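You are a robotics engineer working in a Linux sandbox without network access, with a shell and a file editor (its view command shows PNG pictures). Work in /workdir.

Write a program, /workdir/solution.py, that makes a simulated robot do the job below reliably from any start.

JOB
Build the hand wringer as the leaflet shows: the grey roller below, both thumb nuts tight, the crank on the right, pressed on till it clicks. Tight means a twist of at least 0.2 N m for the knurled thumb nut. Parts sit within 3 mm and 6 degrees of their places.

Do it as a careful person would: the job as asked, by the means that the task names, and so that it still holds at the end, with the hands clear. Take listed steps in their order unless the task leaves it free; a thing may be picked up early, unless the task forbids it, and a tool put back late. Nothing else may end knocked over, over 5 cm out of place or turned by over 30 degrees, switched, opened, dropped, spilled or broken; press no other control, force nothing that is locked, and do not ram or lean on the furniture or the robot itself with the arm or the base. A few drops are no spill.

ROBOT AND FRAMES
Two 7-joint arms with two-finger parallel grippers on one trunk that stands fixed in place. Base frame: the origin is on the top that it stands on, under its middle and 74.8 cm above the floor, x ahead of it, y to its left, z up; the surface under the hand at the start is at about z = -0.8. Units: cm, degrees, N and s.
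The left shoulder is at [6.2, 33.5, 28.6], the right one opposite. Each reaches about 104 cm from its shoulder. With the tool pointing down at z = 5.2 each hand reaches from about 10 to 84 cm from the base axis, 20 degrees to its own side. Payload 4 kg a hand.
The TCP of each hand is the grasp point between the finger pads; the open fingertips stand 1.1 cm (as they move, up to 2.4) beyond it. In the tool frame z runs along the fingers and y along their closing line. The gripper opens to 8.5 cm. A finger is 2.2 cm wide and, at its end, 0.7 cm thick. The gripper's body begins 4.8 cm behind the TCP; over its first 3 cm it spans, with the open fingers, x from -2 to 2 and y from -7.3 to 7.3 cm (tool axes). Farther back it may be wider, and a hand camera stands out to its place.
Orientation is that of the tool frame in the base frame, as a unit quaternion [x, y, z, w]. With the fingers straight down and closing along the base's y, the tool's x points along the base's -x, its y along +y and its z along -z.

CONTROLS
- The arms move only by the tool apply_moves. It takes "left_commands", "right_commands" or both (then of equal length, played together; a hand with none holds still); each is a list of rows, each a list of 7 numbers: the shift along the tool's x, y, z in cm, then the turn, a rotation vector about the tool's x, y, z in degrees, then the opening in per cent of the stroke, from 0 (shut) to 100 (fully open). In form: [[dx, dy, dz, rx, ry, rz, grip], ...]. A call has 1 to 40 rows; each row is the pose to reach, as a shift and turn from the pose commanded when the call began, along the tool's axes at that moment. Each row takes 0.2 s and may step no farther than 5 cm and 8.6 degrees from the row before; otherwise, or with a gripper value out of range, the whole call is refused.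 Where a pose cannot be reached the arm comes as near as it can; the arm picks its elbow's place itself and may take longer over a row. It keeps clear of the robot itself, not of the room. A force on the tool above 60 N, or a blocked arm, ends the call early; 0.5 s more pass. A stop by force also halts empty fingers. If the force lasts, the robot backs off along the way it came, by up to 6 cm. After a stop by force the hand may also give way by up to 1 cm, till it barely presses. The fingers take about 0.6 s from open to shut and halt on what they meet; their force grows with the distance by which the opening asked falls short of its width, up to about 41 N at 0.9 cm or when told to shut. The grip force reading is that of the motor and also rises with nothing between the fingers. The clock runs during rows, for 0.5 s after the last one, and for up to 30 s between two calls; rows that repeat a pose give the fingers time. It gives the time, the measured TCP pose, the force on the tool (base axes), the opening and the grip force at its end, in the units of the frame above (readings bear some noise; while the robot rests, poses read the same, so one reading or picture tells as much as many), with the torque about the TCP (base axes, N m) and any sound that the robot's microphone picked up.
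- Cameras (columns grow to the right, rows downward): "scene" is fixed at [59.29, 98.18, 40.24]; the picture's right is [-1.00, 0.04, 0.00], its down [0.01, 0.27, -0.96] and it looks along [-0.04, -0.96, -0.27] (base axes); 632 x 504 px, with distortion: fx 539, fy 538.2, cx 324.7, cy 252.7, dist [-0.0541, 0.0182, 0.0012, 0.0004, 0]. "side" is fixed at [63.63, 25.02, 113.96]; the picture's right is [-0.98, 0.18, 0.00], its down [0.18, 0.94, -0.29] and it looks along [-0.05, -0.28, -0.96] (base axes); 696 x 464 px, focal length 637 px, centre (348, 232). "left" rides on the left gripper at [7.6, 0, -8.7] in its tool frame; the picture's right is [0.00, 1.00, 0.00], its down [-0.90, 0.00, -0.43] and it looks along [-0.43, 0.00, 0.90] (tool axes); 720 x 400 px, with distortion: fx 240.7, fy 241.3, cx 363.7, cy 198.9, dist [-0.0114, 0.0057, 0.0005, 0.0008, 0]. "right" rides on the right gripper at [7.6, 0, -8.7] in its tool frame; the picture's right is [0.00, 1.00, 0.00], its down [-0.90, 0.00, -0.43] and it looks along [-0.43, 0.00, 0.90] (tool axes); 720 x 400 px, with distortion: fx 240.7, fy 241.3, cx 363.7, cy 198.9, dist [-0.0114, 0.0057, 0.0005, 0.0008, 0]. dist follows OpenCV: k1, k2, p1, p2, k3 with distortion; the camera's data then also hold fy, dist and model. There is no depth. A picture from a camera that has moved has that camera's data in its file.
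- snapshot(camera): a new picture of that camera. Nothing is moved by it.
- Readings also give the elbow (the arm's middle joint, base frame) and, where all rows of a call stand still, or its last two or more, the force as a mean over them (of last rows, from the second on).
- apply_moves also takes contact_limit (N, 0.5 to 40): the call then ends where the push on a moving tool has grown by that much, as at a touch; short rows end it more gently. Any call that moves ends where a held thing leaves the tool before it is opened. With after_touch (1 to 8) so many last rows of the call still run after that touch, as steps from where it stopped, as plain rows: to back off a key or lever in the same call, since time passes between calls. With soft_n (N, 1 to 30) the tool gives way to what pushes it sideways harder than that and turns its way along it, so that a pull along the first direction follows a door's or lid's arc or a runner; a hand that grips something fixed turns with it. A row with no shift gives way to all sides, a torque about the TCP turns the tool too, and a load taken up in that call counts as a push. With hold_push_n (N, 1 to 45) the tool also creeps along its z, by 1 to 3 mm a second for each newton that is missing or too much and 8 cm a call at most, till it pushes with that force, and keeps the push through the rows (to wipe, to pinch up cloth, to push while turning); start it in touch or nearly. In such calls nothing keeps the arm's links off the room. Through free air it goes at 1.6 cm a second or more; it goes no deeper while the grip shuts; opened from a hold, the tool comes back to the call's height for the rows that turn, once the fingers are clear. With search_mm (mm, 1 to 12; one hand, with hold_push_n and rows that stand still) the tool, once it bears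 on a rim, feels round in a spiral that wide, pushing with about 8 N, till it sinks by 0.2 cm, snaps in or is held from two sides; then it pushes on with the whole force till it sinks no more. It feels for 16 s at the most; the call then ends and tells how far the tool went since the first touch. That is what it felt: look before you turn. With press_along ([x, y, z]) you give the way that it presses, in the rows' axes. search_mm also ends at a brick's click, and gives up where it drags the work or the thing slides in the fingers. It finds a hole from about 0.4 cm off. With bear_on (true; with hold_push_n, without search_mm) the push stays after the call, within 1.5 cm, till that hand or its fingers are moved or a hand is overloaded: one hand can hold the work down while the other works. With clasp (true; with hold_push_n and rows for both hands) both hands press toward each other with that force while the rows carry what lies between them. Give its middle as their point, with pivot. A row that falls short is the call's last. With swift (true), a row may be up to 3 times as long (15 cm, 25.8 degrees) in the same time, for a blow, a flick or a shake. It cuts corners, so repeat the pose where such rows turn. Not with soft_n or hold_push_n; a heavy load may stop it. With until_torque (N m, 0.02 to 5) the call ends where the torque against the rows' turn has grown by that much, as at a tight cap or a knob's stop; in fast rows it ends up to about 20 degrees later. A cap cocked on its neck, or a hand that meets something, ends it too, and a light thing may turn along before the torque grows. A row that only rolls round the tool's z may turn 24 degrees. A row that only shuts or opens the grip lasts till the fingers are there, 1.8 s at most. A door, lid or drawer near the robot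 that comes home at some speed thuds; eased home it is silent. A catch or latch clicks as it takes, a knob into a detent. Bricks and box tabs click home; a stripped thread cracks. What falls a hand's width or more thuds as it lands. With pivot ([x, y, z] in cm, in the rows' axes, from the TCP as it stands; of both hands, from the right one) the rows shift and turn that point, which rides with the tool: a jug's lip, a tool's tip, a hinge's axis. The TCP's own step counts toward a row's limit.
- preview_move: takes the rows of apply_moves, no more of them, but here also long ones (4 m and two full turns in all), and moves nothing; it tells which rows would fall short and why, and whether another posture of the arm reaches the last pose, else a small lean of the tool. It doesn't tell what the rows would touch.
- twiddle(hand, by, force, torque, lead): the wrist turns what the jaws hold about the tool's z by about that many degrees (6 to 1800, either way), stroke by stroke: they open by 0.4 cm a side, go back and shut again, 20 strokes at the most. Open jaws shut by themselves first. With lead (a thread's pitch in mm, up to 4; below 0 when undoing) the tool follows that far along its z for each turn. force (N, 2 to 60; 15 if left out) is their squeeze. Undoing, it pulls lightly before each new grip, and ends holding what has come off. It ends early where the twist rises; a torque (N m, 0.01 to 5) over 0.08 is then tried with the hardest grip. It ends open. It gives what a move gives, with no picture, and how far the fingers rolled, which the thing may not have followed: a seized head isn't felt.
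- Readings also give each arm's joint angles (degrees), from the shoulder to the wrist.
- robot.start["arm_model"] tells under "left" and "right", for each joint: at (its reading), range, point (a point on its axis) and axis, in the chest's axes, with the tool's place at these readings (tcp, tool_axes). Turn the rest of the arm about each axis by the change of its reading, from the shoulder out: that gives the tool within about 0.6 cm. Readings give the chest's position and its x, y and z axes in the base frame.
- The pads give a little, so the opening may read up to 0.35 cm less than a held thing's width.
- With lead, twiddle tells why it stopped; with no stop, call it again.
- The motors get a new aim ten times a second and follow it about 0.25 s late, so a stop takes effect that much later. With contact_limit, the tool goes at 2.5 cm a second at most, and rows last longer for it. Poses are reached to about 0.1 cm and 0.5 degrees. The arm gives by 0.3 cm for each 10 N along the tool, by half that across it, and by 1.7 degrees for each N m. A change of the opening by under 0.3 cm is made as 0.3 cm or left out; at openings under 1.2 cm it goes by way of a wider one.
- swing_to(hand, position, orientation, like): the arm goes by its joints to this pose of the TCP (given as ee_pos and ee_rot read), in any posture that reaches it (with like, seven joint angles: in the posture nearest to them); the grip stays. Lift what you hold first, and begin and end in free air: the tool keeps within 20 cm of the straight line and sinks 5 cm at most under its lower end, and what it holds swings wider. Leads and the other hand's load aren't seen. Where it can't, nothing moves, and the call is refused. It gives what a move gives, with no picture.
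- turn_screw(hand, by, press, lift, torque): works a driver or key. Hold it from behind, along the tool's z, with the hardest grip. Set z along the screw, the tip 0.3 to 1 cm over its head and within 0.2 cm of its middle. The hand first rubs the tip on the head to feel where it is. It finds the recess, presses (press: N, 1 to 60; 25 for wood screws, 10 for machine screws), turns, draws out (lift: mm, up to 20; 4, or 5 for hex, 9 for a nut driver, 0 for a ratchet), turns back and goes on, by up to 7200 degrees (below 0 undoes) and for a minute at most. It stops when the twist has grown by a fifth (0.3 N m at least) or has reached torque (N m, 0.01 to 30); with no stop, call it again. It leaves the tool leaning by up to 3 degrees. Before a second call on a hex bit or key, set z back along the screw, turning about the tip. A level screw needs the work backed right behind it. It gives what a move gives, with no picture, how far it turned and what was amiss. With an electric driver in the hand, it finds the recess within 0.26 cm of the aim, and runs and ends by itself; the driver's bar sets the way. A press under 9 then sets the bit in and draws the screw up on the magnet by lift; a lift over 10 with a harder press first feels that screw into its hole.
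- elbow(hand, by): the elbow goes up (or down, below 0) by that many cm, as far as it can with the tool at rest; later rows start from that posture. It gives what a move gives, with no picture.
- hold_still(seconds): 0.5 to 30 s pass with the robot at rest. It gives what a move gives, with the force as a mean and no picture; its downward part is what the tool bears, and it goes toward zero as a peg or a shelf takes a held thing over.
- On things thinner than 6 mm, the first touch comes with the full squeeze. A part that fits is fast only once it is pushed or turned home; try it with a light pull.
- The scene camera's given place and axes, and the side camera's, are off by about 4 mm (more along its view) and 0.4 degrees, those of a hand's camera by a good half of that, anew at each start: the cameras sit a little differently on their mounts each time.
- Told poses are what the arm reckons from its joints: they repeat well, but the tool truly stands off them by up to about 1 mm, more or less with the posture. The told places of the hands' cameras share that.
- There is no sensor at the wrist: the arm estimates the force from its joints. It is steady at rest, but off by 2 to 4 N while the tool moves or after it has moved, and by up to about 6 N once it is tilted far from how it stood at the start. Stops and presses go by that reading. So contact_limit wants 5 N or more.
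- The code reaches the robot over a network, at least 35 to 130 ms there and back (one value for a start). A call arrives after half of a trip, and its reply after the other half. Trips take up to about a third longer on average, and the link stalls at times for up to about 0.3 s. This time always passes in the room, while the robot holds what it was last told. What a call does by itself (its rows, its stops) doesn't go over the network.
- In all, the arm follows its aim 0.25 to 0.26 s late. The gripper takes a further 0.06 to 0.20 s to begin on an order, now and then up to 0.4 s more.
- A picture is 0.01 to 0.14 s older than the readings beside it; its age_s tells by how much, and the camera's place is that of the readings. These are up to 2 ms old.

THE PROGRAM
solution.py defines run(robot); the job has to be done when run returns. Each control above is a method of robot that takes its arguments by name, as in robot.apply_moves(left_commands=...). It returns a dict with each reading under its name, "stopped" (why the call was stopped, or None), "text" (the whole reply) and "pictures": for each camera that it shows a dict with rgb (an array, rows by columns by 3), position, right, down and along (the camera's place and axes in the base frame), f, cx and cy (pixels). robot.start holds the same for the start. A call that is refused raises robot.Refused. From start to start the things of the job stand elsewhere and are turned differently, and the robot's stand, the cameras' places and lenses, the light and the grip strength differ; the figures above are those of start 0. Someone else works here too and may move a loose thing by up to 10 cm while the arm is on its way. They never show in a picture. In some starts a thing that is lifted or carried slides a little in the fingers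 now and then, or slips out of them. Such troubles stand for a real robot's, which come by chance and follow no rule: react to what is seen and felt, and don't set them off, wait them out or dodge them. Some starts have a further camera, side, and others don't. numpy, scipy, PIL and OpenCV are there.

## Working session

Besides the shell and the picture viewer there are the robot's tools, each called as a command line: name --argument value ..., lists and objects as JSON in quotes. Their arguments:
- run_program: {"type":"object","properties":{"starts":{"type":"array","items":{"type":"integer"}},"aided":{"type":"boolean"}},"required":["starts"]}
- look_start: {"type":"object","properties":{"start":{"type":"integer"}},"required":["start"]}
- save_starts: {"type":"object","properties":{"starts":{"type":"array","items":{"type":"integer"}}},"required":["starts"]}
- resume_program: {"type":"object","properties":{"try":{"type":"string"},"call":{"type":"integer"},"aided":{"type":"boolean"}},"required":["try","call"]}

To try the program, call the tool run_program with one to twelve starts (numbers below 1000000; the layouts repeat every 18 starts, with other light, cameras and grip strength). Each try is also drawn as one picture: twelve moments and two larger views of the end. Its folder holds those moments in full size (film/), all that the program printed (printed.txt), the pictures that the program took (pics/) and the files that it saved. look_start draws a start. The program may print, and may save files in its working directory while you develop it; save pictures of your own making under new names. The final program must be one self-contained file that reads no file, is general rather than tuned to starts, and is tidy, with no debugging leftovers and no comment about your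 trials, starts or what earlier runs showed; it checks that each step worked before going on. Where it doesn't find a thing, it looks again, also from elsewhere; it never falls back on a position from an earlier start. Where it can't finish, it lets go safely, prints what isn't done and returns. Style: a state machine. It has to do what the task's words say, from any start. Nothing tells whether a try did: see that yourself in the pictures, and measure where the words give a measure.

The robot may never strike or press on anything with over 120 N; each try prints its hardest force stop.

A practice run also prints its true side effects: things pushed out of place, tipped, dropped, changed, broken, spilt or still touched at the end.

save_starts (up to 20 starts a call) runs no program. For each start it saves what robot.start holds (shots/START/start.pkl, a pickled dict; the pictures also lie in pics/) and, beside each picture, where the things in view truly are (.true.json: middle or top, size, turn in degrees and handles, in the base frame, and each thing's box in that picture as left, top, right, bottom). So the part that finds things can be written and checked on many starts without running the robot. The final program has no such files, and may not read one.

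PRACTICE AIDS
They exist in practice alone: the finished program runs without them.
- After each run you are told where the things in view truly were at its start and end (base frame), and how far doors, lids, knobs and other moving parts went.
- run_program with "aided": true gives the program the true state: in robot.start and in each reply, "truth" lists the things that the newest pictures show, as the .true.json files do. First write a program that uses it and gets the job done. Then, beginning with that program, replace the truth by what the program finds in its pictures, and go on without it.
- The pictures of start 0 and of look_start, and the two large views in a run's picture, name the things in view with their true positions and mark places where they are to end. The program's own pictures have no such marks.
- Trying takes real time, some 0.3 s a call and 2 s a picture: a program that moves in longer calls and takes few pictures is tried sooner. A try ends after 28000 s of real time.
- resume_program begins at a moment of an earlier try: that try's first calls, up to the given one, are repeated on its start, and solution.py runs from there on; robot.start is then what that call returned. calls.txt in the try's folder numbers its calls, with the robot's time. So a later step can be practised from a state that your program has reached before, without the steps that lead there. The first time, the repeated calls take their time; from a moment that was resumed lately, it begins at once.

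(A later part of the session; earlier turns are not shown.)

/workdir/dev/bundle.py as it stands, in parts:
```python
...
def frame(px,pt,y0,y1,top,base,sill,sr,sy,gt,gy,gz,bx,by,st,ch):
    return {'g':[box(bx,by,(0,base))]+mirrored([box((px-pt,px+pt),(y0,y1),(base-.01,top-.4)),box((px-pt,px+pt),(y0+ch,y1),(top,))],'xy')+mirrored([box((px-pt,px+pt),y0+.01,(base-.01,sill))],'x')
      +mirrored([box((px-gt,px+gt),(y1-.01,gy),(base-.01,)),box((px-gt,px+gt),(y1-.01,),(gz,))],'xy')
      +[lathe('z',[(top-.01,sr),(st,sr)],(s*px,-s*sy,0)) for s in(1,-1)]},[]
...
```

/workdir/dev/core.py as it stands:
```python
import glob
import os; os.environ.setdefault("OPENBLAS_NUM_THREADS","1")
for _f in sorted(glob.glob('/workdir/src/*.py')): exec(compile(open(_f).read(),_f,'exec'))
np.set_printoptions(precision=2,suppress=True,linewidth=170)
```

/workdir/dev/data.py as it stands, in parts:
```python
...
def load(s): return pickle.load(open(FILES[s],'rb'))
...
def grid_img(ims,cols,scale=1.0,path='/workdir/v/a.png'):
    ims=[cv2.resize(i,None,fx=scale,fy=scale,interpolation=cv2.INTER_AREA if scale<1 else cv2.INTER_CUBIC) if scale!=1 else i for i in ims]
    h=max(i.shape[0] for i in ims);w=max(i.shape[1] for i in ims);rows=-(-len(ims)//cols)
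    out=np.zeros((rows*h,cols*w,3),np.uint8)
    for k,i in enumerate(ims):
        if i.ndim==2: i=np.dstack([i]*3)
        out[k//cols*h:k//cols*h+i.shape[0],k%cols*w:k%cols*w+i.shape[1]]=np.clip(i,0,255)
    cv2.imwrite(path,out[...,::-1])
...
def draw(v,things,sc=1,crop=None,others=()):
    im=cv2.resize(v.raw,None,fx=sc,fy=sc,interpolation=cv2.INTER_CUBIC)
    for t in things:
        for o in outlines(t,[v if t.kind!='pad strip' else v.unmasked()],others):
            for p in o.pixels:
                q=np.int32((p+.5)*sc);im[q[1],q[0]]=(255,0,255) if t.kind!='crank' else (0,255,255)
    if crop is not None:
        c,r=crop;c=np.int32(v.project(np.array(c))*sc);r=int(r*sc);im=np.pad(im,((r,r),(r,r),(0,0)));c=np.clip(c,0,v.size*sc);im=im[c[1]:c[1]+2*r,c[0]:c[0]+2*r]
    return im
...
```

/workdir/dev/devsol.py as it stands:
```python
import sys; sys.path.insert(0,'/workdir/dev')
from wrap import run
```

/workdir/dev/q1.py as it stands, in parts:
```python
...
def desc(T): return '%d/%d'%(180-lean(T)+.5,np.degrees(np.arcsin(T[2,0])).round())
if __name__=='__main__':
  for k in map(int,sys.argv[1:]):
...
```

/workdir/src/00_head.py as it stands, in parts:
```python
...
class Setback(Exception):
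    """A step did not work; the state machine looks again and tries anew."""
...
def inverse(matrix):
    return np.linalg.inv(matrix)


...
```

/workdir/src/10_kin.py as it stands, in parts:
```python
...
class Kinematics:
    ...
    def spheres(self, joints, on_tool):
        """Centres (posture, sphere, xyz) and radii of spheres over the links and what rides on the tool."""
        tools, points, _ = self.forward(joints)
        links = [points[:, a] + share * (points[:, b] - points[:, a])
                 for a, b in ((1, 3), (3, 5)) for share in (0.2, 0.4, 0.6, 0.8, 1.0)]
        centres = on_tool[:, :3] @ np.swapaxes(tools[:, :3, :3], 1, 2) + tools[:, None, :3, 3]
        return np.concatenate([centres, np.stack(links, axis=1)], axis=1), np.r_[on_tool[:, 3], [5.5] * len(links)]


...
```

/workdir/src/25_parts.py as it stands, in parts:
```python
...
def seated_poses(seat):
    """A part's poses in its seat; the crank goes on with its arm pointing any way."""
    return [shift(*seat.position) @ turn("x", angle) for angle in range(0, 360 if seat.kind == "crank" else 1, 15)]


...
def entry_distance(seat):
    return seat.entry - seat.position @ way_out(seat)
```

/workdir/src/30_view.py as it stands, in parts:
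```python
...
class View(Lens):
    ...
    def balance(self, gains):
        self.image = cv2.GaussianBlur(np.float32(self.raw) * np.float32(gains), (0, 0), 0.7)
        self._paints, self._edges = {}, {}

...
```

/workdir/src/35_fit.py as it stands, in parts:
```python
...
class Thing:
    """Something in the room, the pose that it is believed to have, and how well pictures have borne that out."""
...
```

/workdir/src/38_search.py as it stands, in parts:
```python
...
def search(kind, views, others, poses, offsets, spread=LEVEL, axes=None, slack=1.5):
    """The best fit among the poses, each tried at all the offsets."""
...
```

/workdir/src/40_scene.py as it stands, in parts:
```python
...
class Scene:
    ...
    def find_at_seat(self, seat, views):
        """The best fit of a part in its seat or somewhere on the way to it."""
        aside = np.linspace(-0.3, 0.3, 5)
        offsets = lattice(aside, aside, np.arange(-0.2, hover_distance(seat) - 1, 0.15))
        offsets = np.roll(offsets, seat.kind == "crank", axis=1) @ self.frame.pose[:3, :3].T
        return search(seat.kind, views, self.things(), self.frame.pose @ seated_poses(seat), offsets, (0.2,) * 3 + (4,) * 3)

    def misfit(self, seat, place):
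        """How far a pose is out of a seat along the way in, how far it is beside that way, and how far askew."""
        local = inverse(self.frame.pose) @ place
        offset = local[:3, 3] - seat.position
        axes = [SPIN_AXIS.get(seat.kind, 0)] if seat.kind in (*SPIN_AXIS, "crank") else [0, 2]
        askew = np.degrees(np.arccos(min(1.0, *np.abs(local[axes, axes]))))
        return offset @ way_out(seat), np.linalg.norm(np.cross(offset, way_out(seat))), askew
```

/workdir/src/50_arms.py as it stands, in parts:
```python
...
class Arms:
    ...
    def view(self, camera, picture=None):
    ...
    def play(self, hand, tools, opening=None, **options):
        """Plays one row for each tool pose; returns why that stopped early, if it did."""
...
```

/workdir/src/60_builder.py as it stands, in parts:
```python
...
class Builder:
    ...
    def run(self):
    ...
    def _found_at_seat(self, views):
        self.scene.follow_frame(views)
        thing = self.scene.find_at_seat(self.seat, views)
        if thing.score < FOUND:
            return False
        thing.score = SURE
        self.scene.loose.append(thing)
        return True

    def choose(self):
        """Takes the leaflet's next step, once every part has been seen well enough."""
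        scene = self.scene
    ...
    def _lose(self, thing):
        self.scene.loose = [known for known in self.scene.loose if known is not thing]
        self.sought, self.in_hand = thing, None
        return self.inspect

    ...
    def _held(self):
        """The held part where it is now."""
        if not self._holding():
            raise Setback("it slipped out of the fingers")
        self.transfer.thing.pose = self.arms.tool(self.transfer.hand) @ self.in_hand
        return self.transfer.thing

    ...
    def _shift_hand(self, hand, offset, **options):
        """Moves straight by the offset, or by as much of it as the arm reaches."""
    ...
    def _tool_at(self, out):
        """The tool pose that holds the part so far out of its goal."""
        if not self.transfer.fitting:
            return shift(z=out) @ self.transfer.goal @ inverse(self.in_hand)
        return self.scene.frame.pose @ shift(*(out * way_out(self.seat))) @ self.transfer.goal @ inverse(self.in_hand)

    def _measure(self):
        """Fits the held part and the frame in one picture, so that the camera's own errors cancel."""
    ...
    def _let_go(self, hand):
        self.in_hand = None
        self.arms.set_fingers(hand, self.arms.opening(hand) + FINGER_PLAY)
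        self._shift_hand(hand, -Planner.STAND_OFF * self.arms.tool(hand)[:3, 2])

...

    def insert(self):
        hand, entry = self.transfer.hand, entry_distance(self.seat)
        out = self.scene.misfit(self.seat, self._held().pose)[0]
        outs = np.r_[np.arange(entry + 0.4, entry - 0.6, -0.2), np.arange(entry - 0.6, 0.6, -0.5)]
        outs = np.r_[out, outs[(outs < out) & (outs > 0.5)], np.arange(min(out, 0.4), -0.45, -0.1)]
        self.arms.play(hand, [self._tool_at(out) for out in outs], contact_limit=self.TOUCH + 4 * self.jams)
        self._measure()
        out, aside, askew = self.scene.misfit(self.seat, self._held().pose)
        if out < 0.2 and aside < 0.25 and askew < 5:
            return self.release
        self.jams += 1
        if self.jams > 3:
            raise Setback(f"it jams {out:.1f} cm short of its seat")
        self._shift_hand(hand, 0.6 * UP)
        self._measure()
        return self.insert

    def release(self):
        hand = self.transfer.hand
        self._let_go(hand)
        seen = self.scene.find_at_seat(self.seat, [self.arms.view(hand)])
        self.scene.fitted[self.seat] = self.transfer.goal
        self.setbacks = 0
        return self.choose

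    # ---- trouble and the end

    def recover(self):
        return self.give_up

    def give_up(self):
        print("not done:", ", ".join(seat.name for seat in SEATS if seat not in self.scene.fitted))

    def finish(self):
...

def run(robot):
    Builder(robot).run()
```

run_program --starts '[2,8]' --aided true

```text
start 2: the program ran to its end; ended at 0 s after 0 calls; force stops 0; side effects: none; picture: runs/011_start2/film.png
truly, at the start (base frame, cm): bearing liner middle [48.9, -25.8, 4.7], turned 158.0 degrees; pressure block middle [32.5, -27.5, 3.1], turned 129.0 degrees; wringer spring middle [71.5, 23.8, 1.7], turned -21.0 degrees; bearing liner middle [56.7, -18.8, 4.7], turned -30.0 degrees; pressure block middle [67.3, 5.5, 3.1], turned -39.0 degrees; wringer spring middle [56.5, 14.6, 1.7], turned -158.0 degrees; grey roller middle [39.7, -27.4, 2.6], turned -47.0 degrees; yellow roller middle [73.5, 3.9, 2.6], turned -47.0 degrees; top bar middle [18.2, -26.9, 1.5], turned 142.0 degrees; knurled thumb nut middle [54.7, -14.9, 1.5], turned -47.0 degrees; knurled thumb nut middle [61.3, -5.4, 1.5], turned -78.0 degrees; wringer crank middle [74.6, 16.8, 1.7], turned 21.0 degrees; wringer frame middle [47.8, -1.5, 8.5], turned 43.0 degrees; wringer board middle [50.5, -4.4, 1.2], turned 43.0 degrees; hand wringer leaflet middle [27.9, 17.5, 13.0], turned 47.0 degrees
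truly, at the end (base frame, cm): bearing liner middle [48.9, -25.8, 4.7], turned 158.0 degrees; pressure block middle [32.5, -27.5, 3.1], turned 129.0 degrees; wringer spring middle [71.5, 23.8, 1.7], turned -21.0 degrees; bearing liner middle [56.7, -18.8, 4.7], turned -30.0 degrees; pressure block middle [67.3, 5.5, 3.1], turned -39.0 degrees; wringer spring middle [56.5, 14.6, 1.7], turned -158.0 degrees; grey roller middle [39.7, -27.4, 2.6], turned -47.0 degrees; yellow roller middle [73.5, 3.9, 2.6], turned -47.0 degrees; top bar middle [18.2, -26.9, 1.5], turned 142.0 degrees; knurled thumb nut middle [54.7, -14.9, 1.5], turned -47.0 degrees; knurled thumb nut middle [61.3, -5.4, 1.5], turned -78.0 degrees; wringer crank middle [74.6, 16.8, 1.7], turned 21.0 degrees; wringer frame middle [47.8, -1.5, 8.5], turned 43.0 degrees; wringer board middle [50.5, -4.4, 1.2], turned 43.0 degrees; hand wringer leaflet middle [27.9, 17.5, 13.0], turned 47.0 degrees
  [0] find_frame t=0 cpu=1 
    search frame 0.71 err[-0.35 -0.05  0.27] tilt0/0 yaw-0.1
    search frame 0.29 err[-12.59  21.45  -0.1 ] tilt0/0 yaw2.5
  [0] first_survey t=0 cpu=2 
left liner: there is no clear way for the right arm
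  [0] recover t=0 cpu=2 
  [0] give_up t=0 cpu=2 
not done: left liner, right liner, grey roller, yellow roller, left pressure block, right pressure block, left spring, right spring, top bar, left thumb nut, right thumb nut, crank

start 8: the program ran to its end; ended at 0 s after 0 calls; force stops 0; side effects: none; picture: runs/011_start8/film.png
truly, at the start (base frame, cm): bearing liner middle [51.9, -22.2, 4.8], turned -168.0 degrees; pressure block middle [67.0, -20.3, 2.3], turned 80.0 degrees; wringer spring middle [55.8, 32.0, 1.8], turned -98.0 degrees; bearing liner middle [54.9, -10.8, 4.8], turned 118.0 degrees; pressure block middle [57.0, 38.8, 3.2], turned 19.0 degrees; wringer spring middle [49.0, 40.5, 1.8], turned -115.0 degrees; grey roller middle [60.3, -15.8, 2.7], turned -12.0 degrees; yellow roller middle [70.2, 29.2, 2.7], turned -12.0 degrees; top bar middle [36.8, -20.5, 1.9], turned -155.0 degrees; knurled thumb nut middle [67.8, -1.6, 1.6], turned -39.0 degrees; knurled thumb nut middle [71.7, 12.9, 1.6], turned -136.0 degrees; wringer crank middle [61.3, 33.9, 1.8], turned -123.0 degrees; hand wringer leaflet middle [25.6, 18.0, 13.1], turned 68.0 degrees; wringer frame middle [52.2, 10.1, 8.6], turned 78.0 degrees; wringer board middle [56.1, 9.2, 1.3], turned 78.0 degrees; canning lid middle [18.8, -53.8, 20.9], turned 158.0 degrees
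truly, at the end (base frame, cm): bearing liner middle [51.9, -22.2, 4.8], turned -168.0 degrees; pressure block middle [67.0, -20.3, 2.3], turned 80.0 degrees; wringer spring middle [55.8, 32.0, 1.8], turned -98.0 degrees; bearing liner middle [54.9, -10.8, 4.8], turned 118.0 degrees; pressure block middle [57.0, 38.8, 3.2], turned 19.0 degrees; wringer spring middle [49.0, 40.5, 1.8], turned -115.0 degrees; grey roller middle [60.3, -15.8, 2.7], turned -12.0 degrees; yellow roller middle [70.2, 29.2, 2.7], turned -12.0 degrees; top bar middle [36.8, -20.5, 1.9], turned -155.0 degrees; knurled thumb nut middle [67.8, -1.6, 1.6], turned -39.0 degrees; knurled thumb nut middle [71.7, 12.9, 1.6], turned -136.0 degrees; wringer crank middle [61.3, 33.9, 1.8], turned -123.0 degrees; hand wringer leaflet middle [25.6, 18.0, 13.1], turned 68.0 degrees; wringer frame middle [52.2, 10.1, 8.6], turned 78.0 degrees; wringer board middle [56.1, 9.2, 1.3], turned 78.0 degrees; canning lid middle [18.8, -53.8, 20.9], turned 158.0 degrees
  [0] find_frame t=0 cpu=1 
    search frame 0.66 err[-0.01 -0.06  0.27] tilt0/0 yaw-0.3
    search frame 0.21 err[-16.55 -25.52   0.47] tilt0/0 yaw36.5
  [0] first_survey t=0 cpu=2 
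left liner: there is no clear way for the right arm
  [0] recover t=0 cpu=2 
  [0] give_up t=0 cpu=2 
not done: left liner, right liner, grey roller, yellow roller, left pressure block, right pressure block, left spring, right spring, top bar, left thumb nut, right thumb nut, crank
```

```bash
cd /workdir && python3 - <<'E'
p='src/10_kin.py';s=open(p).read()
s=s.replace("for share in (0.2, 0.4, 0.6, 0.8, 1.0)]","for share in (0.2, 0.4, 0.6, 0.8, 1.0)][1:]");open(p,'w').write(s)
p='dev/wrap.py';s=open(p).read()
s=s.replace("def run(robot):\n","def run(robot):\n    out=sys.stdout;sys.stdout=open('log.txt','w',buffering=1)\n    try: run2(robot)\n    except Exception: traceback.print_exc(file=sys.stdout)\n    finally: sys.stdout=out\n    print(''.join(l for l in open('log.txt') if l[0] not in ' =')[-1500:])\ndef run2(robot):\n");open(p,'w').write(s)
E
```

```text
(no output)
```

run_program --starts '[8]' --aided true

```text
start 8: the program ran to its end; ended at 225 s after 104 calls; force stops 0; side effects: pb shoe0 is still touched; picture: runs/012_start8/film.png
truly, at the start (base frame, cm): bearing liner middle [51.9, -22.2, 4.8], turned -168.0 degrees; pressure block middle [67.0, -20.3, 2.3], turned 80.0 degrees; wringer spring middle [55.8, 32.0, 1.8], turned -98.0 degrees; bearing liner middle [54.9, -10.8, 4.8], turned 118.0 degrees; pressure block middle [57.0, 38.8, 3.2], turned 19.0 degrees; wringer spring middle [49.0, 40.5, 1.8], turned -115.0 degrees; grey roller middle [60.3, -15.8, 2.7], turned -12.0 degrees; yellow roller middle [70.2, 29.2, 2.7], turned -12.0 degrees; top bar middle [36.8, -20.5, 1.9], turned -155.0 degrees; knurled thumb nut middle [67.8, -1.6, 1.6], turned -39.0 degrees; knurled thumb nut middle [71.7, 12.9,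 1.6], turned -136.0 degrees; wringer crank middle [61.3, 33.9, 1.8], turned -123.0 degrees; hand wringer leaflet middle [25.6, 18.0, 13.1], turned 68.0 degrees; wringer frame middle [52.2, 10.1, 8.6], turned 78.0 degrees; wringer board middle [56.1, 9.2, 1.3], turned 78.0 degrees; canning lid middle [18.8, -53.8, 20.9], turned 158.0 degrees
truly, at the end (base frame, cm): bearing liner middle [50.2, 0.8, 7.0], turned -102.0 degrees; pressure block middle [54.2, 19.4, 12.0], turned 78.0 degrees; wringer spring middle [55.8, 32.0, 1.8], turned -98.0 degrees; bearing liner middle [54.3, 19.4, 7.0], turned 78.0 degrees; pressure block middle [50.2, 0.8, 11.8], turned -102.0 degrees; wringer spring middle [49.0, 40.5, 1.8], turned -115.0 degrees; grey roller middle [52.2, 10.1, 4.7], turned -12.0 degrees; yellow roller middle [52.5, 11.0, 8.7], turned -12.0 degrees; top bar middle [36.8, -20.4, 1.9], turned -155.0 degrees; knurled thumb nut middle [67.8, -1.6, 1.6], turned -39.0 degrees; knurled thumb nut middle [71.7, 12.9, 1.6], turned -136.0 degrees; wringer crank middle [61.3, 33.9, 1.8], turned -123.0 degrees; wringer frame middle [52.2, 10.1, 8.6], turned 78.0 degrees; wringer board middle [56.1, 9.2, 1.3], turned 78.0 degrees; hand wringer leaflet middle [25.6, 18.0, 13.1], turned 68.0 degrees
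truly, parts that move: jar sealer pump slides from 0 (shut) to 40 (open) mm: -0 at the start, -0 to -0 on the way, -0 at the end
right pressure block: apply_moves was refused: row 1 steps farther than a row can; nothing moved
not done: right pressure block, left spring, right spring, top bar, left thumb nut, right thumb nut, crank
```

```bash
cd /workdir; cut -c1-330 runs/012_start8/log.txt | head -120
```

```text
  [0] find_frame t=0 cpu=1 
    search frame 0.66 err[-0.01 -0.06  0.27] tilt0/0 yaw-0.3
    search frame 0.21 err[-16.55 -25.52   0.47] tilt0/0 yaw36.5
  [0] first_survey t=0 cpu=2 
    identify yellow roller 0.84 err[-0.01  0.05  0.01] tilt0/90 yaw-0.3 at[70.2 29.3  2.7] lean0
    identify grey roller 0.73 err[ 0.06 -0.01 -0.01] tilt0/90 yaw-0.3 at[ 60.4 -15.8   2.7] lean0
    identify bar 0.78 err[-0.03  0.04 -0.05] tilt0/0 yaw-0.4 at[ 36.8 -20.5   1.9] lean0
    identify crank 0.83 err[-0.04  0.08 -0.  ] tilt86/88 yaw0.5 at[61.3 34.   1.8] lean86
    identify liner 0.79 err[ 0.02 -0.03  0.  ] tilt0/0 yaw0.7 at[ 51.9 -22.2   4.8] lean0
    identify liner 0.78 err[0.02 0.01 0.01] tilt0/0 yaw-0.4 at[ 54.9 -10.8   4.8] lean0
    identify block 0.77 err[-0.06  0.16  0.02] tilt0/0 yaw-0.4 at[56.9 39.   3.2] lean0
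    identify nut 0.91 err[-0.02  0.02 -0.06] tilt0/0 yaw33.7 at[71.7 12.9  1.5] lean0
    identify block 0.70 err[-0.02  0.03  0.14] tilt1/0 yaw0.7 at[ 67.  -20.3   2.4] lean1
    identify nut 0.77 err[-0.02 -0.03 -0.06] tilt0/0 yaw26.7 at[67.8 -1.6  1.5] lean0
    identify spring 0.74 err[-0.13  0.06  0.03] tilt5/0 yaw-4.3 at[55.7 32.1  1.8] lean5
    identify spring 0.72 err[-0.11  0.07 -0.03] tilt0/0 yaw12.7 at[48.9 40.6  1.8] lean0
  [18] choose t=35 cpu=25 
== left liner: right cost 0.5 fitting True lean 0>0 w2.3
  [18] approach t=35 cpu=25 
    search liner 0.79 err[-0.01 -0.    0.02] tilt0/0 yaw0.5
  [20] grip t=62 cpu=25 
      #21 apply_moves right {'contact_limit': 8.0} F[1.3, -0.7, -1.7] M[0.21, 0.24, 0.03] o4.32 p[51.95, -22.11, 9.25] 
  [22] lift t=67 cpu=25 
  [23] carry_over t=68 cpu=25 
    fit liner 0.70 d[ 0.    0.   -0.05][ 0.1  0.4 -0.1] err[-0.06  0.03 -0.02] tilt0/0 yaw0.4
    search liner 0.70 err[-0.09  0.03  0.04] tilt0/0 yaw0.4
    fit frame 0.72 d[0.01 0.03 0.06][-0.  -0.   0.1] err[0.02 0.04 0.03] tilt0/0 yaw-0.3
  [25] align t=71 cpu=26 [15.64  0.06  0.3 ]
      #26 apply_moves right {'contact_limit': 8.0} F[0.9, 0.1, -1.4] M[-0.04, 0.27, -0.2] o2.28 p[50.06, 0.88, 23.57] 
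    fit liner 0.68 d[ 0.03 -0.01 -0.02][-0.  -0.2 -0.1] err[-0.09  0.06  0.  ] tilt0/0 yaw-0.1
    search liner 0.68 err[-0.04  0.05 -0.34] tilt1/0 yaw-0.0
    fit frame 0.70 d[-0.02 -0.02  0.05][-0. -0.  0.] err[-0.    0.01  0.02] tilt0/0 yaw-0.3
  [27] insert t=74 cpu=26 [12.16  0.07  0.22]
      #28 apply_moves right {'contact_limit': 8.0} F[1.0, -0.7, -1.5] M[-0.01, 0.34, -0.13] o2.28 p[50.18, 0.86, 11.45] stopped in row 36 (right hand): the force on the tool changed by as much as was asked; the commanded pose now lies on the row's line, as far along as the tool got
    fit liner 0.65 d[0.01 0.   0.01][-0.1 -0.1  0.1] err[-0.09  0.07  0.08] tilt0/0 yaw-0.4
    search liner 0.59 err[-0.25  0.08  1.33] tilt6/0 yaw-0.2
    fit frame 0.70 d[ 0.02 -0.01  0.07][ 0.1 -0.  -0.1] err[ 0.02 -0.    0.04] tilt0/0 yaw-0.3
  [29] release t=82 cpu=26 [0.03 0.06 0.16]
    search liner 0.63 err[-0.2   0.09  0.35] tilt1/0 yaw0.2
  [32] choose t=85 cpu=26 
== right liner: left cost 0.5 fitting True lean 0>0 w2.3
  [32] approach t=85 cpu=26 
    search liner 0.75 err[0.02 0.05 0.03] tilt0/0 yaw-0.1
  [35] grip t=94 cpu=27 
      #36 apply_moves left {'contact_limit': 8.0} F[3.7, -0.1, -0.4] M[0.13, 0.53, 0.16] o4.29 p[54.97, -10.75, 9.3] 
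  [37] lift t=99 cpu=27 
  [38] carry_over t=101 cpu=27 
    fit liner 0.74 d[-0.02  0.03 -0.03][-0.4 -0.1  0.3] err[-0.02  0.06  0.03] tilt1/1 yaw-0.4
    search liner 0.75 err[-0.09  0.07 -0.31] tilt1/1 yaw-0.3
    fit frame 0.82 d[ 0.05 -0.04  0.14][ 0.  -0.   0.1] err[ 0.07 -0.03  0.1 ] tilt0/0 yaw-0.2
  [40] align t=104 cpu=27 [15.6   0.23  0.62]
      #41 apply_moves left {'contact_limit': 8.0} F[1.5, 0.5, -1.5] M[-0.02, 0.39, -0.05] o2.28 p[54.4, 19.26, 23.71] 
    fit liner 0.78 d[ 0.01 -0.05 -0.03][ 0.1 -0.  -0.1] err[0.04 0.01 0.11] tilt0/1 yaw-0.3
    search liner 0.79 err[0.06 0.   0.15] tilt0/1 yaw-0.3
    fit frame 0.83 d[0.01 0.01 0.1 ][ 0.   0.1 -0. ] err[ 0.08 -0.02  0.07] tilt0/0 yaw-0.3
  [42] insert t=106 cpu=27 [12.21  0.05  0.19]
      #43 apply_moves left {'contact_limit': 8.0} F[2.1, 0.9, 0.2] M[-0.13, 0.37, 0.22] o2.28 p[54.37, 19.36, 11.54] stopped in row 36 (left hand): the force on the tool changed by as much as was asked; the commanded pose now lies on the row's line, as far along as the tool got
    fit liner 0.69 d[ 0.01 -0.01  0.  ][ 0.  -0.3  0. ] err[0.   0.02 0.04] tilt1/1 yaw-0.3
    search liner 0.69 err[0.05 0.01 0.08] tilt1/1 yaw-0.2
    fit frame 0.78 d[-0.01  0.01  0.12][-0.1  0.1  0.1] err[ 0.06 -0.    0.09] tilt0/0 yaw-0.2
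  [44] release t=115 cpu=27 [0.03 0.06 0.4 ]
    search liner 0.59 err[-0.03  0.02  0.16] tilt0/0 yaw-0.1
  [47] choose t=118 cpu=27 
== grey roller: left cost 0.8 fitting True lean 15>15 w4.0
  [47] approach t=118 cpu=28 
    search grey roller 0.80 err[-0.07  0.02  0.05] tilt0/90 yaw-0.3
  [49] grip t=122 cpu=28 
      #50 apply_moves left {'contact_limit': 8.0} F[1.5, 0.7, 0.5] M[0.24, 0.34, -0.01] o6.01 p[60.33, -15.5, 3.98] 
  [51] lift t=127 cpu=28 
  [52] carry_over t=128 cpu=28 
    fit grey roller 0.82 d[0.03 0.03 0.05][-0.  -0.2  0.1] err[-0.01  0.02  0.06] tilt0/91 yaw0.5
    search grey roller 0.82 err[-0.01  0.01  0.04] tilt0/91 yaw0.5
    fit frame 0.66 d[-0.02 -0.    0.07][-0.   0.1 -0.1] err[ 0.03 -0.02  0.03] tilt0/0 yaw-0.3
  [54] align t=131 cpu=28 [13.7   0.16  0.32]
      #55 apply_moves left {'contact_limit': 8.0} F[1.1, 0.3, -3.5] M[0.0, 0.29, 0.06] o3.96 p[52.31, 10.37, 17.02] 
    fit grey roller 0.80 d[-0.   -0.05 -0.  ][ 0.  -0.1 -0.1] err[ 0.06 -0.03  0.05] tilt0/90 yaw-0.0
    search grey roller 0.80 err[ 0.06 -0.03  0.05] tilt0/90 yaw-0.0
    fit frame 0.74 d[ 0.03 -0.01  0.06][-0.   0.1 -0. ] err[ 0.04 -0.03  0.03] tilt0/0 yaw-0.3
  [56] insert t=133 cpu=29 [11.    0.01  0.46]
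      #57 apply_moves left {'contact_limit': 8.0} F[0.6, -0.8, 3.3] M[0.45, 0.09, -0.01] o3.96 p[52.38, 10.35, 6.08] 
    fit grey roller 0.81 d[-0.05  0.04  0.01][ 0.   0.3 -0. ] err[-0.   -0.    0.09] tilt0/90 yaw0.6
    search grey roller 0.81 err[0.03 0.12 0.07] tilt1/90 yaw0.5
    fit frame 0.64 d[0.   0.02 0.09][0.  0.1 0.1] err[ 0.04 -0.01  0.06] tilt0/0 yaw-0.2
    search frame 0.64 err[ 0.05 -0.    0.03] tilt0/0 yaw-0.3
  [58] release t=141 cpu=29 [0.01 0.06 0.26]
    search grey roller 0.80 err[0.02 0.11 0.05] tilt1/90 yaw0.5
  [61] choose t=145 cpu=29 
== yellow roller: left cost 0.8 fitting True lean 15>15 w4.0
  [61] approach t=145 cpu=30 
    search yellow roller 0.88 err[-0.01 -0.    0.06] tilt0/90 yaw-0.3
  [63] grip t=148 cpu=30 
      #64 apply_moves left {'contact_limit': 8.0} F[2.3, 0.8, -0.5] M[-0.07, 0.33, 0.08] o6.01 p[70.02, 28.53, 4.02] 
  [65] lift t=153 cpu=30 
  [66] carry_over t=154 cpu=30 
    fit yellow roller 0.85 d[ 0.07 -0.01  0.03][ 0.  -0.2 -0. ] err[ 0.04 -0.01  0.08] tilt0/90 yaw-0.2
    search yellow roller 0.85 err[ 0.04 -0.02  0.08] tilt0/90 yaw-0.2
    fit frame 0.64 d[-0.01  0.01  0.08][-0.   0.1 -0. ] err[0.02 0.   0.05] tilt0/0 yaw-0.2
    search frame 0.49 err[ 0.17  0.61 -0.01] tilt0/0 yaw-0.3
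  [68] align t=157 cpu=30 [9.71 0.11 0.19]
      #69 apply_moves left {'contact_limit': 8.0} F[2.9, -1.5, -3.3] M[0.38, 0.64, -0.11] o3.99 p[52.3, 10.44, 16.97] 
    fit yellow roller 0.85 d[-0.08  0.01  0.01][-0.   0.2  0. ] err[0.05 0.01 0.07] tilt0/90 yaw-0.3
    search yellow roller 0.85 err[0.05 0.01 0.07] tilt0/90 yaw-0.2
    fit frame 0.68 d[0.03 0.01 0.06][-0.   0.1 -0. ] err[0.04 0.01 0.03] tilt0/0 yaw-0.3
  [70] insert t=159 cpu=30 [6.92 0.02 0.05]
      #71 apply_moves left {'contact_limit': 8.0} F[0.9, -0.1, 3.0] M[0.23, 0.3, 0.05] o3.99 p[52.4, 10.41, 10.08] 
    fit yellow roller 0.81 d[ 0.02  0.01 -0.  ][-0.  -0.1  0. ] err[0.04 0.06 0.09] tilt0/90 yaw-0.3
    search yellow roller 0.78 err[0.06 0.17 0.07] tilt1/90 yaw-0.3
    fit frame 0.71 d[ 0.01 -0.04  0.1 ][ 0.   0.1 -0. ] err[ 0.04 -0.02  0.07] tilt0/0 yaw-0.3
  [72] release t=165 cpu=31 [-0.01  0.08  0.03]
    search yellow roller 0.83 err[0.02 0.13 0.03] tilt1/90 yaw-0.4
  [75] choose t=169 cpu=31 
== left pressure block: left cost 0.8 fitting True lean 0>0 w2.3
  [75] approach t=169 cpu=31 
    search block 0.82 err[-0.04  0.08  0.03] tilt0/0 yaw0.4
  [77] grip t=172 cpu=31 
      #78 apply_moves left {'contact_limit': 8.0} F[1.9, -0.2, 0.9] M[0.04, 0.3, 0.05] o4.32 p[56.94, 38.79, 5.13] 
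  [79] lift t=177 cpu=31 
  [80] carry_over t=179 cpu=31 
    fit block 0.77 d[-0.01 -0.03 -0.02][ 0.  -0.6 -0.2] err[ 0.05  0.03 -0.02] tilt1/0 yaw-0.0
    search block 0.78 err[-0.    0.04  0.06] tilt1/0 yaw-0.0
```

```bash
cd /workdir && cut -c1-260 runs/012_start8/log.txt | tail -n +121 | grep -v "search frame"; sed -n 18,22p runs/012_start8/calls.txt
cat > dev/ov.py <<'E'
"""ov.py RUN_start n n n ... [-s scale] [-c radius] : overlay of logged fits"""
from data import *
import sys
def loadov(run,n):
    v,g,ts,things,truth=pickle.load(open(glob.glob(f'/workdir/runs/{run}')[0]+f'/ov/{n:03d}.pkl','rb'))
    v.raw=cv2.imdecode(v.raw,1);v.clear=cv2.imdecode(v.clear,0);v.balance(g);return v,ts,[Thing(*t) for t in things],truth
if __name__=='__main__':
    import argparse
    p=argparse.ArgumentParser();p.add_argument('run');p.add_argument('n',type=int,nargs='+');p.add_argument('-s',type=float,default=2);p.add_argument('-c',type=int,default=110);p.add_argument('-k',type=int,default=3);p.add_argument('-r',action='store_true');a=p.parse_args()
    ims=[]
    for n in a.n:
        v,ts,things,_=loadov(a.run,n);b={}
        for k,P,sc,nm in ts:
            if k not in b or sc>b[k][0]+.03: b[k]=(sc,Thing(k,P))
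        T=[x[1] for x in b.values()];im=draw(v,[] if a.r else T,a.s,(T[0].middle,a.c) if a.c else None,T+[t for t in things if t.kind not in b or t.kind!='frame']).copy()
        cv2.putText(im,str(n),(3,16),0,.55,(0,255,255),2);ims.append(im)
    grid_img(ims,min(a.k,len(ims)))
E
cd dev; python3 ov.py 012_start8 27 29 56 84 86 101 103 -k 4 -s 1.6 2>&1 | tail -1; ls ../runs/012_start8/ov | tr '\n' ' '
```

```text
    fit frame 0.79 d[-0.03  0.    0.09][ 0.  -0.   0.1] err[ 0.   -0.02  0.05] tilt0/0 yaw-0.2
  [82] align t=184 cpu=31 [9.11 0.06 0.63]
      #83 apply_moves left {'contact_limit': 8.0} F[3.3, -0.5, -0.5] M[0.07, 0.49, 0.18] o2.28 p[50.11, 0.86, 18.57] 
    fit block 0.74 d[0.   0.04 0.  ][0.2 0.1 0.1] err[ 0.06  0.05 -0.01] tilt0/1 yaw0.5
    search block 0.73 err[ 0.08  0.05 -0.05] tilt0/1 yaw0.5
    fit frame 0.83 d[0.01 0.02 0.07][ 0.1 -0.   0. ] err[0.01 0.01 0.04] tilt0/0 yaw-0.2
  [84] insert t=186 cpu=32 [4.83 0.06 0.46]
      #85 apply_moves left {'contact_limit': 8.0} F[1.4, 1.7, 4.7] M[0.03, 0.61, 0.07] o2.28 p[50.26, 0.77, 13.7] 
    fit block 0.65 d[ 0.04 -0.02  0.01][ 0.  -0.9 -0.1] err[-0.01 -0.03  0.01] tilt1/0 yaw0.0
    search block 0.66 err[-0.05 -0.03  0.05] tilt1/0 yaw0.0
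    fit frame 0.79 d[ 0.   -0.04  0.12][ 0.  -0.2 -0. ] err[ 0.02 -0.03  0.09] tilt0/0 yaw-0.2
  [86] release t=192 cpu=32 [-0.08  0.13  1.06]
    search block 0.70 err[-0.04 -0.    0.06] tilt2/1 yaw-0.3
  [89] choose t=195 cpu=32 
== right pressure block: right cost 2.9 fitting True lean 16>15 w2.3
  [89] approach t=195 cpu=32 
    search block 0.73 err[-0.02  0.03  0.13] tilt1/0 yaw0.4
  [92] grip t=204 cpu=32 
      #93 apply_moves right {'contact_limit': 8.0} F[0.6, 1.3, -1.1] M[-0.26, 0.16, -0.2] o4.32 p[66.41, -20.12, 4.23] 
  [94] lift t=210 cpu=32 
  [95] carry_over t=212 cpu=32 
    fit block 0.74 d[-0.03  0.01 -0.  ][-0.2  0.4  0.1] err[0.06 0.   0.06] tilt0/1 yaw-0.5
    search block 0.74 err[ 0.09 -0.    0.04] tilt0/1 yaw-0.5
    fit frame 0.72 d[-0.02  0.05  0.07][ 0.   0.  -0.3] err[0.02 0.03 0.04] tilt0/0 yaw-0.5
  [97] align t=215 cpu=33 [9.4  0.18 0.47]
      #98 apply_moves right {'contact_limit': 8.0} F[0.6, 1.8, -1.5] M[-0.25, 0.07, -0.12] o2.28 p[53.73, 19.57, 18.49] 
    fit block 0.76 d[0.03 0.01 0.02][ 0.   0.3 -0. ] err[ 0.07 -0.03  0.06] tilt1/1 yaw-0.5
    search block 0.76 err[ 0.12 -0.04  0.01] tilt1/1 yaw-0.5
    fit frame 0.75 d[ 0.01 -0.02  0.05][-0.  -0.  -0.1] err[0.03 0.   0.02] tilt0/0 yaw-0.5
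  [99] insert t=217 cpu=33 [4.82 0.12 0.69]
      #100 apply_moves right {'contact_limit': 8.0} F[0.4, -1.7, 2.0] M[-0.04, 0.06, -0.2] o2.28 p[53.76, 19.49, 13.71] 
    fit block 0.40 d[ 0.08 -0.01  0.04][ 0.  -0.4 -0.1] err[ 0.05 -0.02  0.03] tilt1/0 yaw0.1
    search block 0.56 err[-0.38  0.08  0.63] tilt16/0 yaw0.1
    fit frame 0.70 d[ 0.02 -0.02  0.08][-0.1 -0.1 -0.1] err[ 0.05 -0.01  0.05] tilt0/0 yaw-0.6
    fit block 0.59 d[-0.02 -0.01 -0.01][ 0.   0.5 -0.2] err[-0.38  0.07  0.62] tilt16/1 yaw0.2
    search block 0.62 err[-0.56  0.12  0.73] tilt16/1 yaw0.2
    fit frame 0.72 d[-0.02 -0.01  0.05][-0.  -0.1 -0.1] err[ 0.05 -0.03  0.02] tilt0/0 yaw-0.7
  [103] insert t=224 cpu=33 [ 0.88  0.05 15.61]
right pressure block: apply_moves was refused: row 1 steps farther than a row can; nothing moved
  [104] recover t=224 cpu=33 [ 0.88  0.05 15.61]
  [104] give_up t=224 cpu=33 [ 0.88  0.05 15.61]
not done: right pressure block, left spring, right spring, top bar, left thumb nut, right thumb nut, crank
18 35.5 s snapshot
19 61.9 s apply_moves
20 62.0 s snapshot
21 65.7 s apply_moves
22 66.9 s apply_moves
TypeError: slice indices must be integers or None or have an __index__ method
020.pkl 025.pkl 027.pkl 029.pkl 032.pkl 035.pkl 040.pkl 042.pkl 044.pkl 047.pkl 049.pkl 054.pkl 056.pkl 058.pkl 061.pkl 063.pkl 068.pkl 070.pkl 072.pkl 075.pkl 077.pkl 082.pkl 084.pkl 086.pkl 089.pkl 092.pkl 097.pkl 099.pkl 101.pkl 103.pkl 
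```

```bash
cd /workdir/dev && sed -i 's/c=np.clip(c,0,v.size\*sc);/c=np.int32(np.clip(c,0,v.size*sc));/' data.py && python3 ov.py 012_start8 27 29 56 58 84 86 99 101 -k 4 -s 2 -c 90
```

```text
(no output)
```

View /workdir/v/a.png

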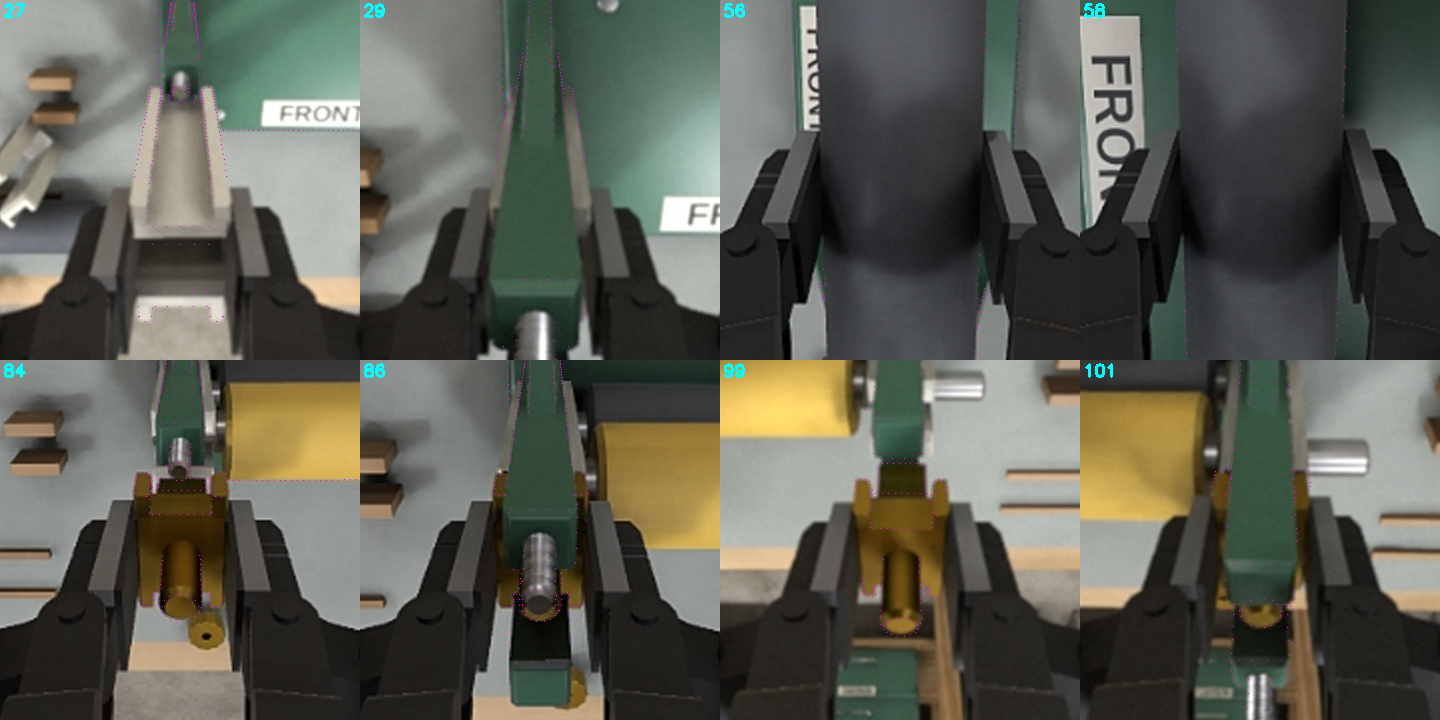

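```bash
cd /workdir && python3 - <<'E'
p='src/60_builder.py';s=open(p).read()
a=s.index('    def insert(self)');b=s.index('    # ---- trouble')
s=s[:a]+'''    def insert(self):
        """Lowers the part, slowly where it enters and where it lands, until it is felt to bear on its seat."""
        hand, entry = self.transfer.hand, entry_distance(self.seat)
        outs = np.r_[np.arange(entry + 0.5, entry - 0.6, -0.2), np.arange(entry - 0.7, 0.6, -0.5)]
        outs = np.r_[outs[outs > 0.5], np.arange(0.4, -0.45, -0.1)]
        self.arms.play(hand, [self._tool_at(out) for out in outs[outs < self._out() + 0.2]],
                       contact_limit=self.TOUCH + 4 * self.jams)
        if self._out() < 0.2:
            return self.release
        self.jams += 1
        if self.jams > 3:
            raise Setback(f"it jams {self._out():.1f} cm short of its seat")
        self._shift_hand(hand, (entry + 0.5 - self._out()) * UP)
        self._measure()
        return self.insert

    def _out(self):
        return self.scene.misfit(self.seat, self._held().pose)[0]

    def release(self):
        hand, part = self.transfer.hand, self._held()
        self._let_go(hand)
        if not self.scene.is_seated(self.seat, self.scene.find_at_seat(self.seat, [self.arms.view(hand)])):
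            return self._lose(part)
        return self._done(self.transfer.goal)

    def _done(self, place):
        self.scene.fitted[self.seat] = place
        self.setbacks = 0
        return self.choose

'''+s[b:]
s=s.replace('''        thing.score = SURE
        self.scene.loose.append(thing)
        return True''','''        thing.score = SURE
        if self.scene.is_seated(self.seat, thing) and self.seat.kind not in ("nut", "crank"):
            self._done(inverse(self.scene.frame.pose) @ thing.pose)
        else:
            self.scene.loose.append(thing)
        return True''')
open(p,'w').write(s)
p='src/40_scene.py';s=open(p).read()
s=s.replace('''        return search(seat.kind, views, self.things(), self.frame.pose @ seated_poses(seat), offsets, (0.2,) * 3 + (4,) * 3)
''','''        places, others = self.frame.pose @ seated_poses(seat), self.things()
        seated = search(seat.kind, views, others, places, np.zeros((1, 3)), (0.05,) * 3 + (1.5,) * 3)
        elsewhere = search(seat.kind, views, others, places, offsets, (0.2,) * 3 + (4,) * 3)
        return elsewhere if elsewhere.score > seated.score + 0.06 else seated

    def is_seated(self, seat, thing):
        out, aside, askew = self.misfit(seat, thing.pose)
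        return thing.score > LIKELY and abs(out) < 0.25 and aside < 0.25 and askew < 5
''')
open(p,'w').write(s)
E
echo '{"save":["choose"],"stop":9,"resume":"/workdir/runs/012_start8/st089_choose.pkl"}' > dev/cfg.json
```

```text
(no output)
```

resume_program --try "012_start8" --call 89 --aided true

```text
start 8: the program ran to its end; ended at 296 s after 46 calls; force stops 0; side effects: pb bar is still touched; picture: runs/013_start8/film.png
truly, at the start (base frame, cm): bearing liner middle [51.9, -22.2, 4.8], turned -168.0 degrees; pressure block middle [67.0, -20.3, 2.3], turned 80.0 degrees; wringer spring middle [55.8, 32.0, 1.8], turned -98.0 degrees; bearing liner middle [54.9, -10.8, 4.8], turned 118.0 degrees; pressure block middle [57.0, 38.8, 3.2], turned 19.0 degrees; wringer spring middle [49.0, 40.5, 1.8], turned -115.0 degrees; grey roller middle [60.3, -15.8, 2.7], turned -12.0 degrees; yellow roller middle [70.2, 29.2, 2.7], turned -12.0 degrees; top bar middle [36.8, -20.5, 1.9], turned -155.0 degrees; knurled thumb nut middle [67.8, -1.6, 1.6], turned -39.0 degrees; knurled thumb nut middle [71.7, 12.9, 1.6], turned -136.0 degrees; wringer crank middle [61.3, 33.9, 1.8], turned -123.0 degrees; hand wringer leaflet middle [25.6, 18.0, 13.1], turned 68.0 degrees; wringer frame middle [52.2, 10.1, 8.6], turned 78.0 degrees; wringer board middle [56.1, 9.2, 1.3], turned 78.0 degrees; canning lid middle [18.8, -53.8, 20.9], turned 158.0 degrees
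truly, at the end (base frame, cm): bearing liner middle [50.2, 0.8, 7.0], turned -102.0 degrees; pressure block middle [54.2, 19.4, 11.8], turned 78.0 degrees; wringer spring middle [54.2, 19.3, 13.6], turned -127.0 degrees; bearing liner middle [54.3, 19.4, 7.0], turned 78.0 degrees; pressure block middle [50.2, 0.8, 11.8], turned -102.0 degrees; wringer spring middle [50.2, 0.8, 13.6], turned 125.0 degrees; grey roller middle [52.2, 10.1, 4.7], turned -12.0 degrees; yellow roller middle [52.5, 11.0, 8.7], turned -12.0 degrees; top bar middle [36.9, -20.5, 8.1], turned -156.0 degrees; knurled thumb nut middle [67.8, -1.6, 1.6], turned -39.0 degrees; knurled thumb nut middle [71.7, 12.9, 1.6], turned -136.0 degrees; wringer crank middle [61.3, 33.9, 1.8], turned -123.0 degrees; canning lid middle [18.8, -53.8, 20.9], turned 158.0 degrees; new plum jam jar middle [18.8, -53.8, 15.5], turned 158.0 degrees; canning lid middle [9.0, -51.6, 20.9], turned 158.0 degrees; jar sealer pump middle [30.4, -68.6, 25.4], slid to -0.0 (shut 0.0, open 4.0)
truly, parts that move: jar sealer pump slides from 0 (shut) to 40 (open) mm: -0 at the start, -0 to -0 on the way, -0 at the end
top bar: there is no clear way for the left arm
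not done: top bar, left thumb nut, right thumb nut, crank
```

```bash
cd /workdir; cut -c1-230 runs/013*/log.txt | grep -v " frame 0"
```

```text
  [89] choose t=0 cpu=1 
== right pressure block: right cost 2.9 fitting True lean 16>15 w2.3
  [89] approach t=0 cpu=1 
    search block 0.73 err[-0.02  0.03  0.13] tilt1/0 yaw0.2
  [92] grip t=204 cpu=1 
      #93 apply_moves right {'contact_limit': 8.0} F[0.2, 1.1, -1.4] M[-0.23, 0.17, -0.18] o4.32 p[66.4, -20.11, 4.16] 
  [94] lift t=209 cpu=1 
  [95] carry_over t=211 cpu=1 
    fit block 0.69 d[0.03 0.02 0.03][-0.2  0.2  0.1] err[0.06 0.03 0.05] tilt1/1 yaw-0.2
    search block 0.70 err[ 0.13  0.01 -0.02] tilt1/1 yaw-0.2
  [97] align t=214 cpu=1 [9.22 0.07 0.57]
      #98 apply_moves right {'contact_limit': 8.0} F[0.4, -1.1, -2.6] M[0.06, 0.14, 0.0] o2.28 p[53.74, 19.5, 18.35] 
    fit block 0.76 d[-0.01  0.   -0.02][-0.1  0.3  0. ] err[ 0.07  0.   -0.01] tilt1/1 yaw-0.2
    search block 0.77 err[ 0.06  0.   -0.  ] tilt1/1 yaw-0.2
  [99] insert t=217 cpu=2 [4.76 0.04 0.54]
      #100 apply_moves right {'contact_limit': 8.0} F[0.5, 0.0, 2.1] M[-0.26, 0.11, -0.14] o2.28 p[53.76, 19.5, 13.6] 
  [100] release t=222 cpu=2 [0.01 0.05 0.26]
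    search block 0.70 err[ 0.06 -0.01  0.03] tilt0/0 yaw0.7
    search block 0.70 err[ 0.04 -0.    0.03] tilt1/0 yaw0.7
  [103] choose t=225 cpu=2 
== left spring: left cost 0.6 fitting True lean 0>0 w1.9
  [103] approach t=225 cpu=3 
    search spring 0.73 err[-0.03 -0.04 -0.03] tilt0/0 yaw42.7
  [106] grip t=237 cpu=3 
      #107 apply_moves left {'contact_limit': 8.0} F[3.7, -0.5, 0.2] M[0.1, 0.66, 0.03] o3.93 p[48.98, 40.42, 3.69] 
  [108] lift t=242 cpu=3 
  [109] carry_over t=243 cpu=3 
    fit spring 0.63 d[-0.04 -0.02 -0.01][-0.1 -0.2 -0. ] err[-0.02  0.1  -0.1 ] tilt0/0 yaw42.6
    search spring 0.61 err[-0.62  0.21 -1.08] tilt2/0 yaw42.6
  [111] align t=248 cpu=3 [6.08 0.12 0.36]
      #112 apply_moves left {'contact_limit': 8.0} F[3.2, 0.3, 1.0] M[-0.04, 0.65, 0.18] o1.85 p[50.1, 0.78, 17.87] 
    fit spring 0.69 d[-0.02  0.   -0.  ][-0.1 -0.7  0. ] err[-0.11  0.   -0.05] tilt1/1 yaw42.6
    search spring 0.63 err[-0.47  0.11 -0.6 ] tilt2/1 yaw42.6
  [113] insert t=250 cpu=4 [2.42 0.15 0.65]
      #114 apply_moves left {'contact_limit': 8.0} F[0.6, 0.3, 5.8] M[0.18, 0.52, 0.16] o1.85 p[50.19, 0.78, 15.39] 
  [114] release t=255 cpu=4 [-0.06  0.02  0.08]
    search spring 0.60 err[ 0.01  0.02 -0.06] tilt0/2 yaw42.8
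    search spring 0.61 err[-0.05  0.03 -0.15] tilt1/2 yaw42.8
  [117] choose t=258 cpu=4 
== right spring: left cost 1.0 fitting True lean 5>0 w1.9
  [117] approach t=258 cpu=5 
    search spring 0.73 err[-0.06  0.01  0.03] tilt5/0 yaw25.6
  [119] grip t=261 cpu=5 
      #120 apply_moves left {'contact_limit': 8.0} F[1.5, -0.1, -1.0] M[0.05, 0.33, 0.12] o3.96 p[55.87, 31.93, 3.71] 
  [121] lift t=266 cpu=5 
  [122] carry_over t=268 cpu=5 
    fit spring 0.60 d[ 0.   -0.01 -0.01][ 0.   0.6 -0. ] err[-0.01  0.07 -0.03] tilt0/4 yaw25.0
    search spring 0.58 err[-0.37  0.13 -0.4 ] tilt1/4 yaw25.0
  [124] align t=270 cpu=5 [5.98 0.15 0.42]
      #125 apply_moves left {'contact_limit': 8.0} F[2.4, -0.5, 1.3] M[-0.02, 0.43, 0.08] o1.88 p[54.21, 19.33, 17.95] 
    fit spring 0.72 d[ 0.   -0.    0.02][-0.   0.4  0. ] err[-0.06  0.03 -0.04] tilt0/3 yaw25.5
    search spring 0.75 err[-0.71  0.17 -0.84] tilt0/3 yaw25.5
  [126] insert t=273 cpu=5 [2.51 0.05 0.25]
      #127 apply_moves left {'contact_limit': 8.0} F[1.1, 0.1, 7.2] M[0.02, 0.61, 0.11] o1.88 p[54.2, 19.35, 15.41] 
  [127] release t=278 cpu=5 [-0.03  0.04  0.15]
    search spring 0.60 err[ 0.05  0.06 -0.06] tilt0/2 yaw24.8
    search spring 0.65 err[-0.05  0.08 -0.3 ] tilt2/2 yaw24.9
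  [130] choose t=280 cpu=5 
== top bar: left cost 0.8 fitting True lean 15>15 w1.6
  [130] approach t=280 cpu=6 
    search bar 0.83 err[ 0.11 -0.03  0.03] tilt3/0 yaw-0.3
  [132] grip t=290 cpu=7 
      #133 apply_moves left {'contact_limit': 8.0} F[2.1, 0.0, -0.1] M[-0.05, 0.28, 0.31] o3.56 p[36.57, -20.73, 4.21] 
  [134] lift t=295 cpu=7 
  [135] carry_over t=296 cpu=7 
top bar: there is no clear way for the left arm
  [135] recover t=296 cpu=16 [-7.81 34.11 53.36]
  [135] give_up t=296 cpu=16 [-7.81 34.11 53.36]
not done: top bar, left thumb nut, right thumb nut, crank
```

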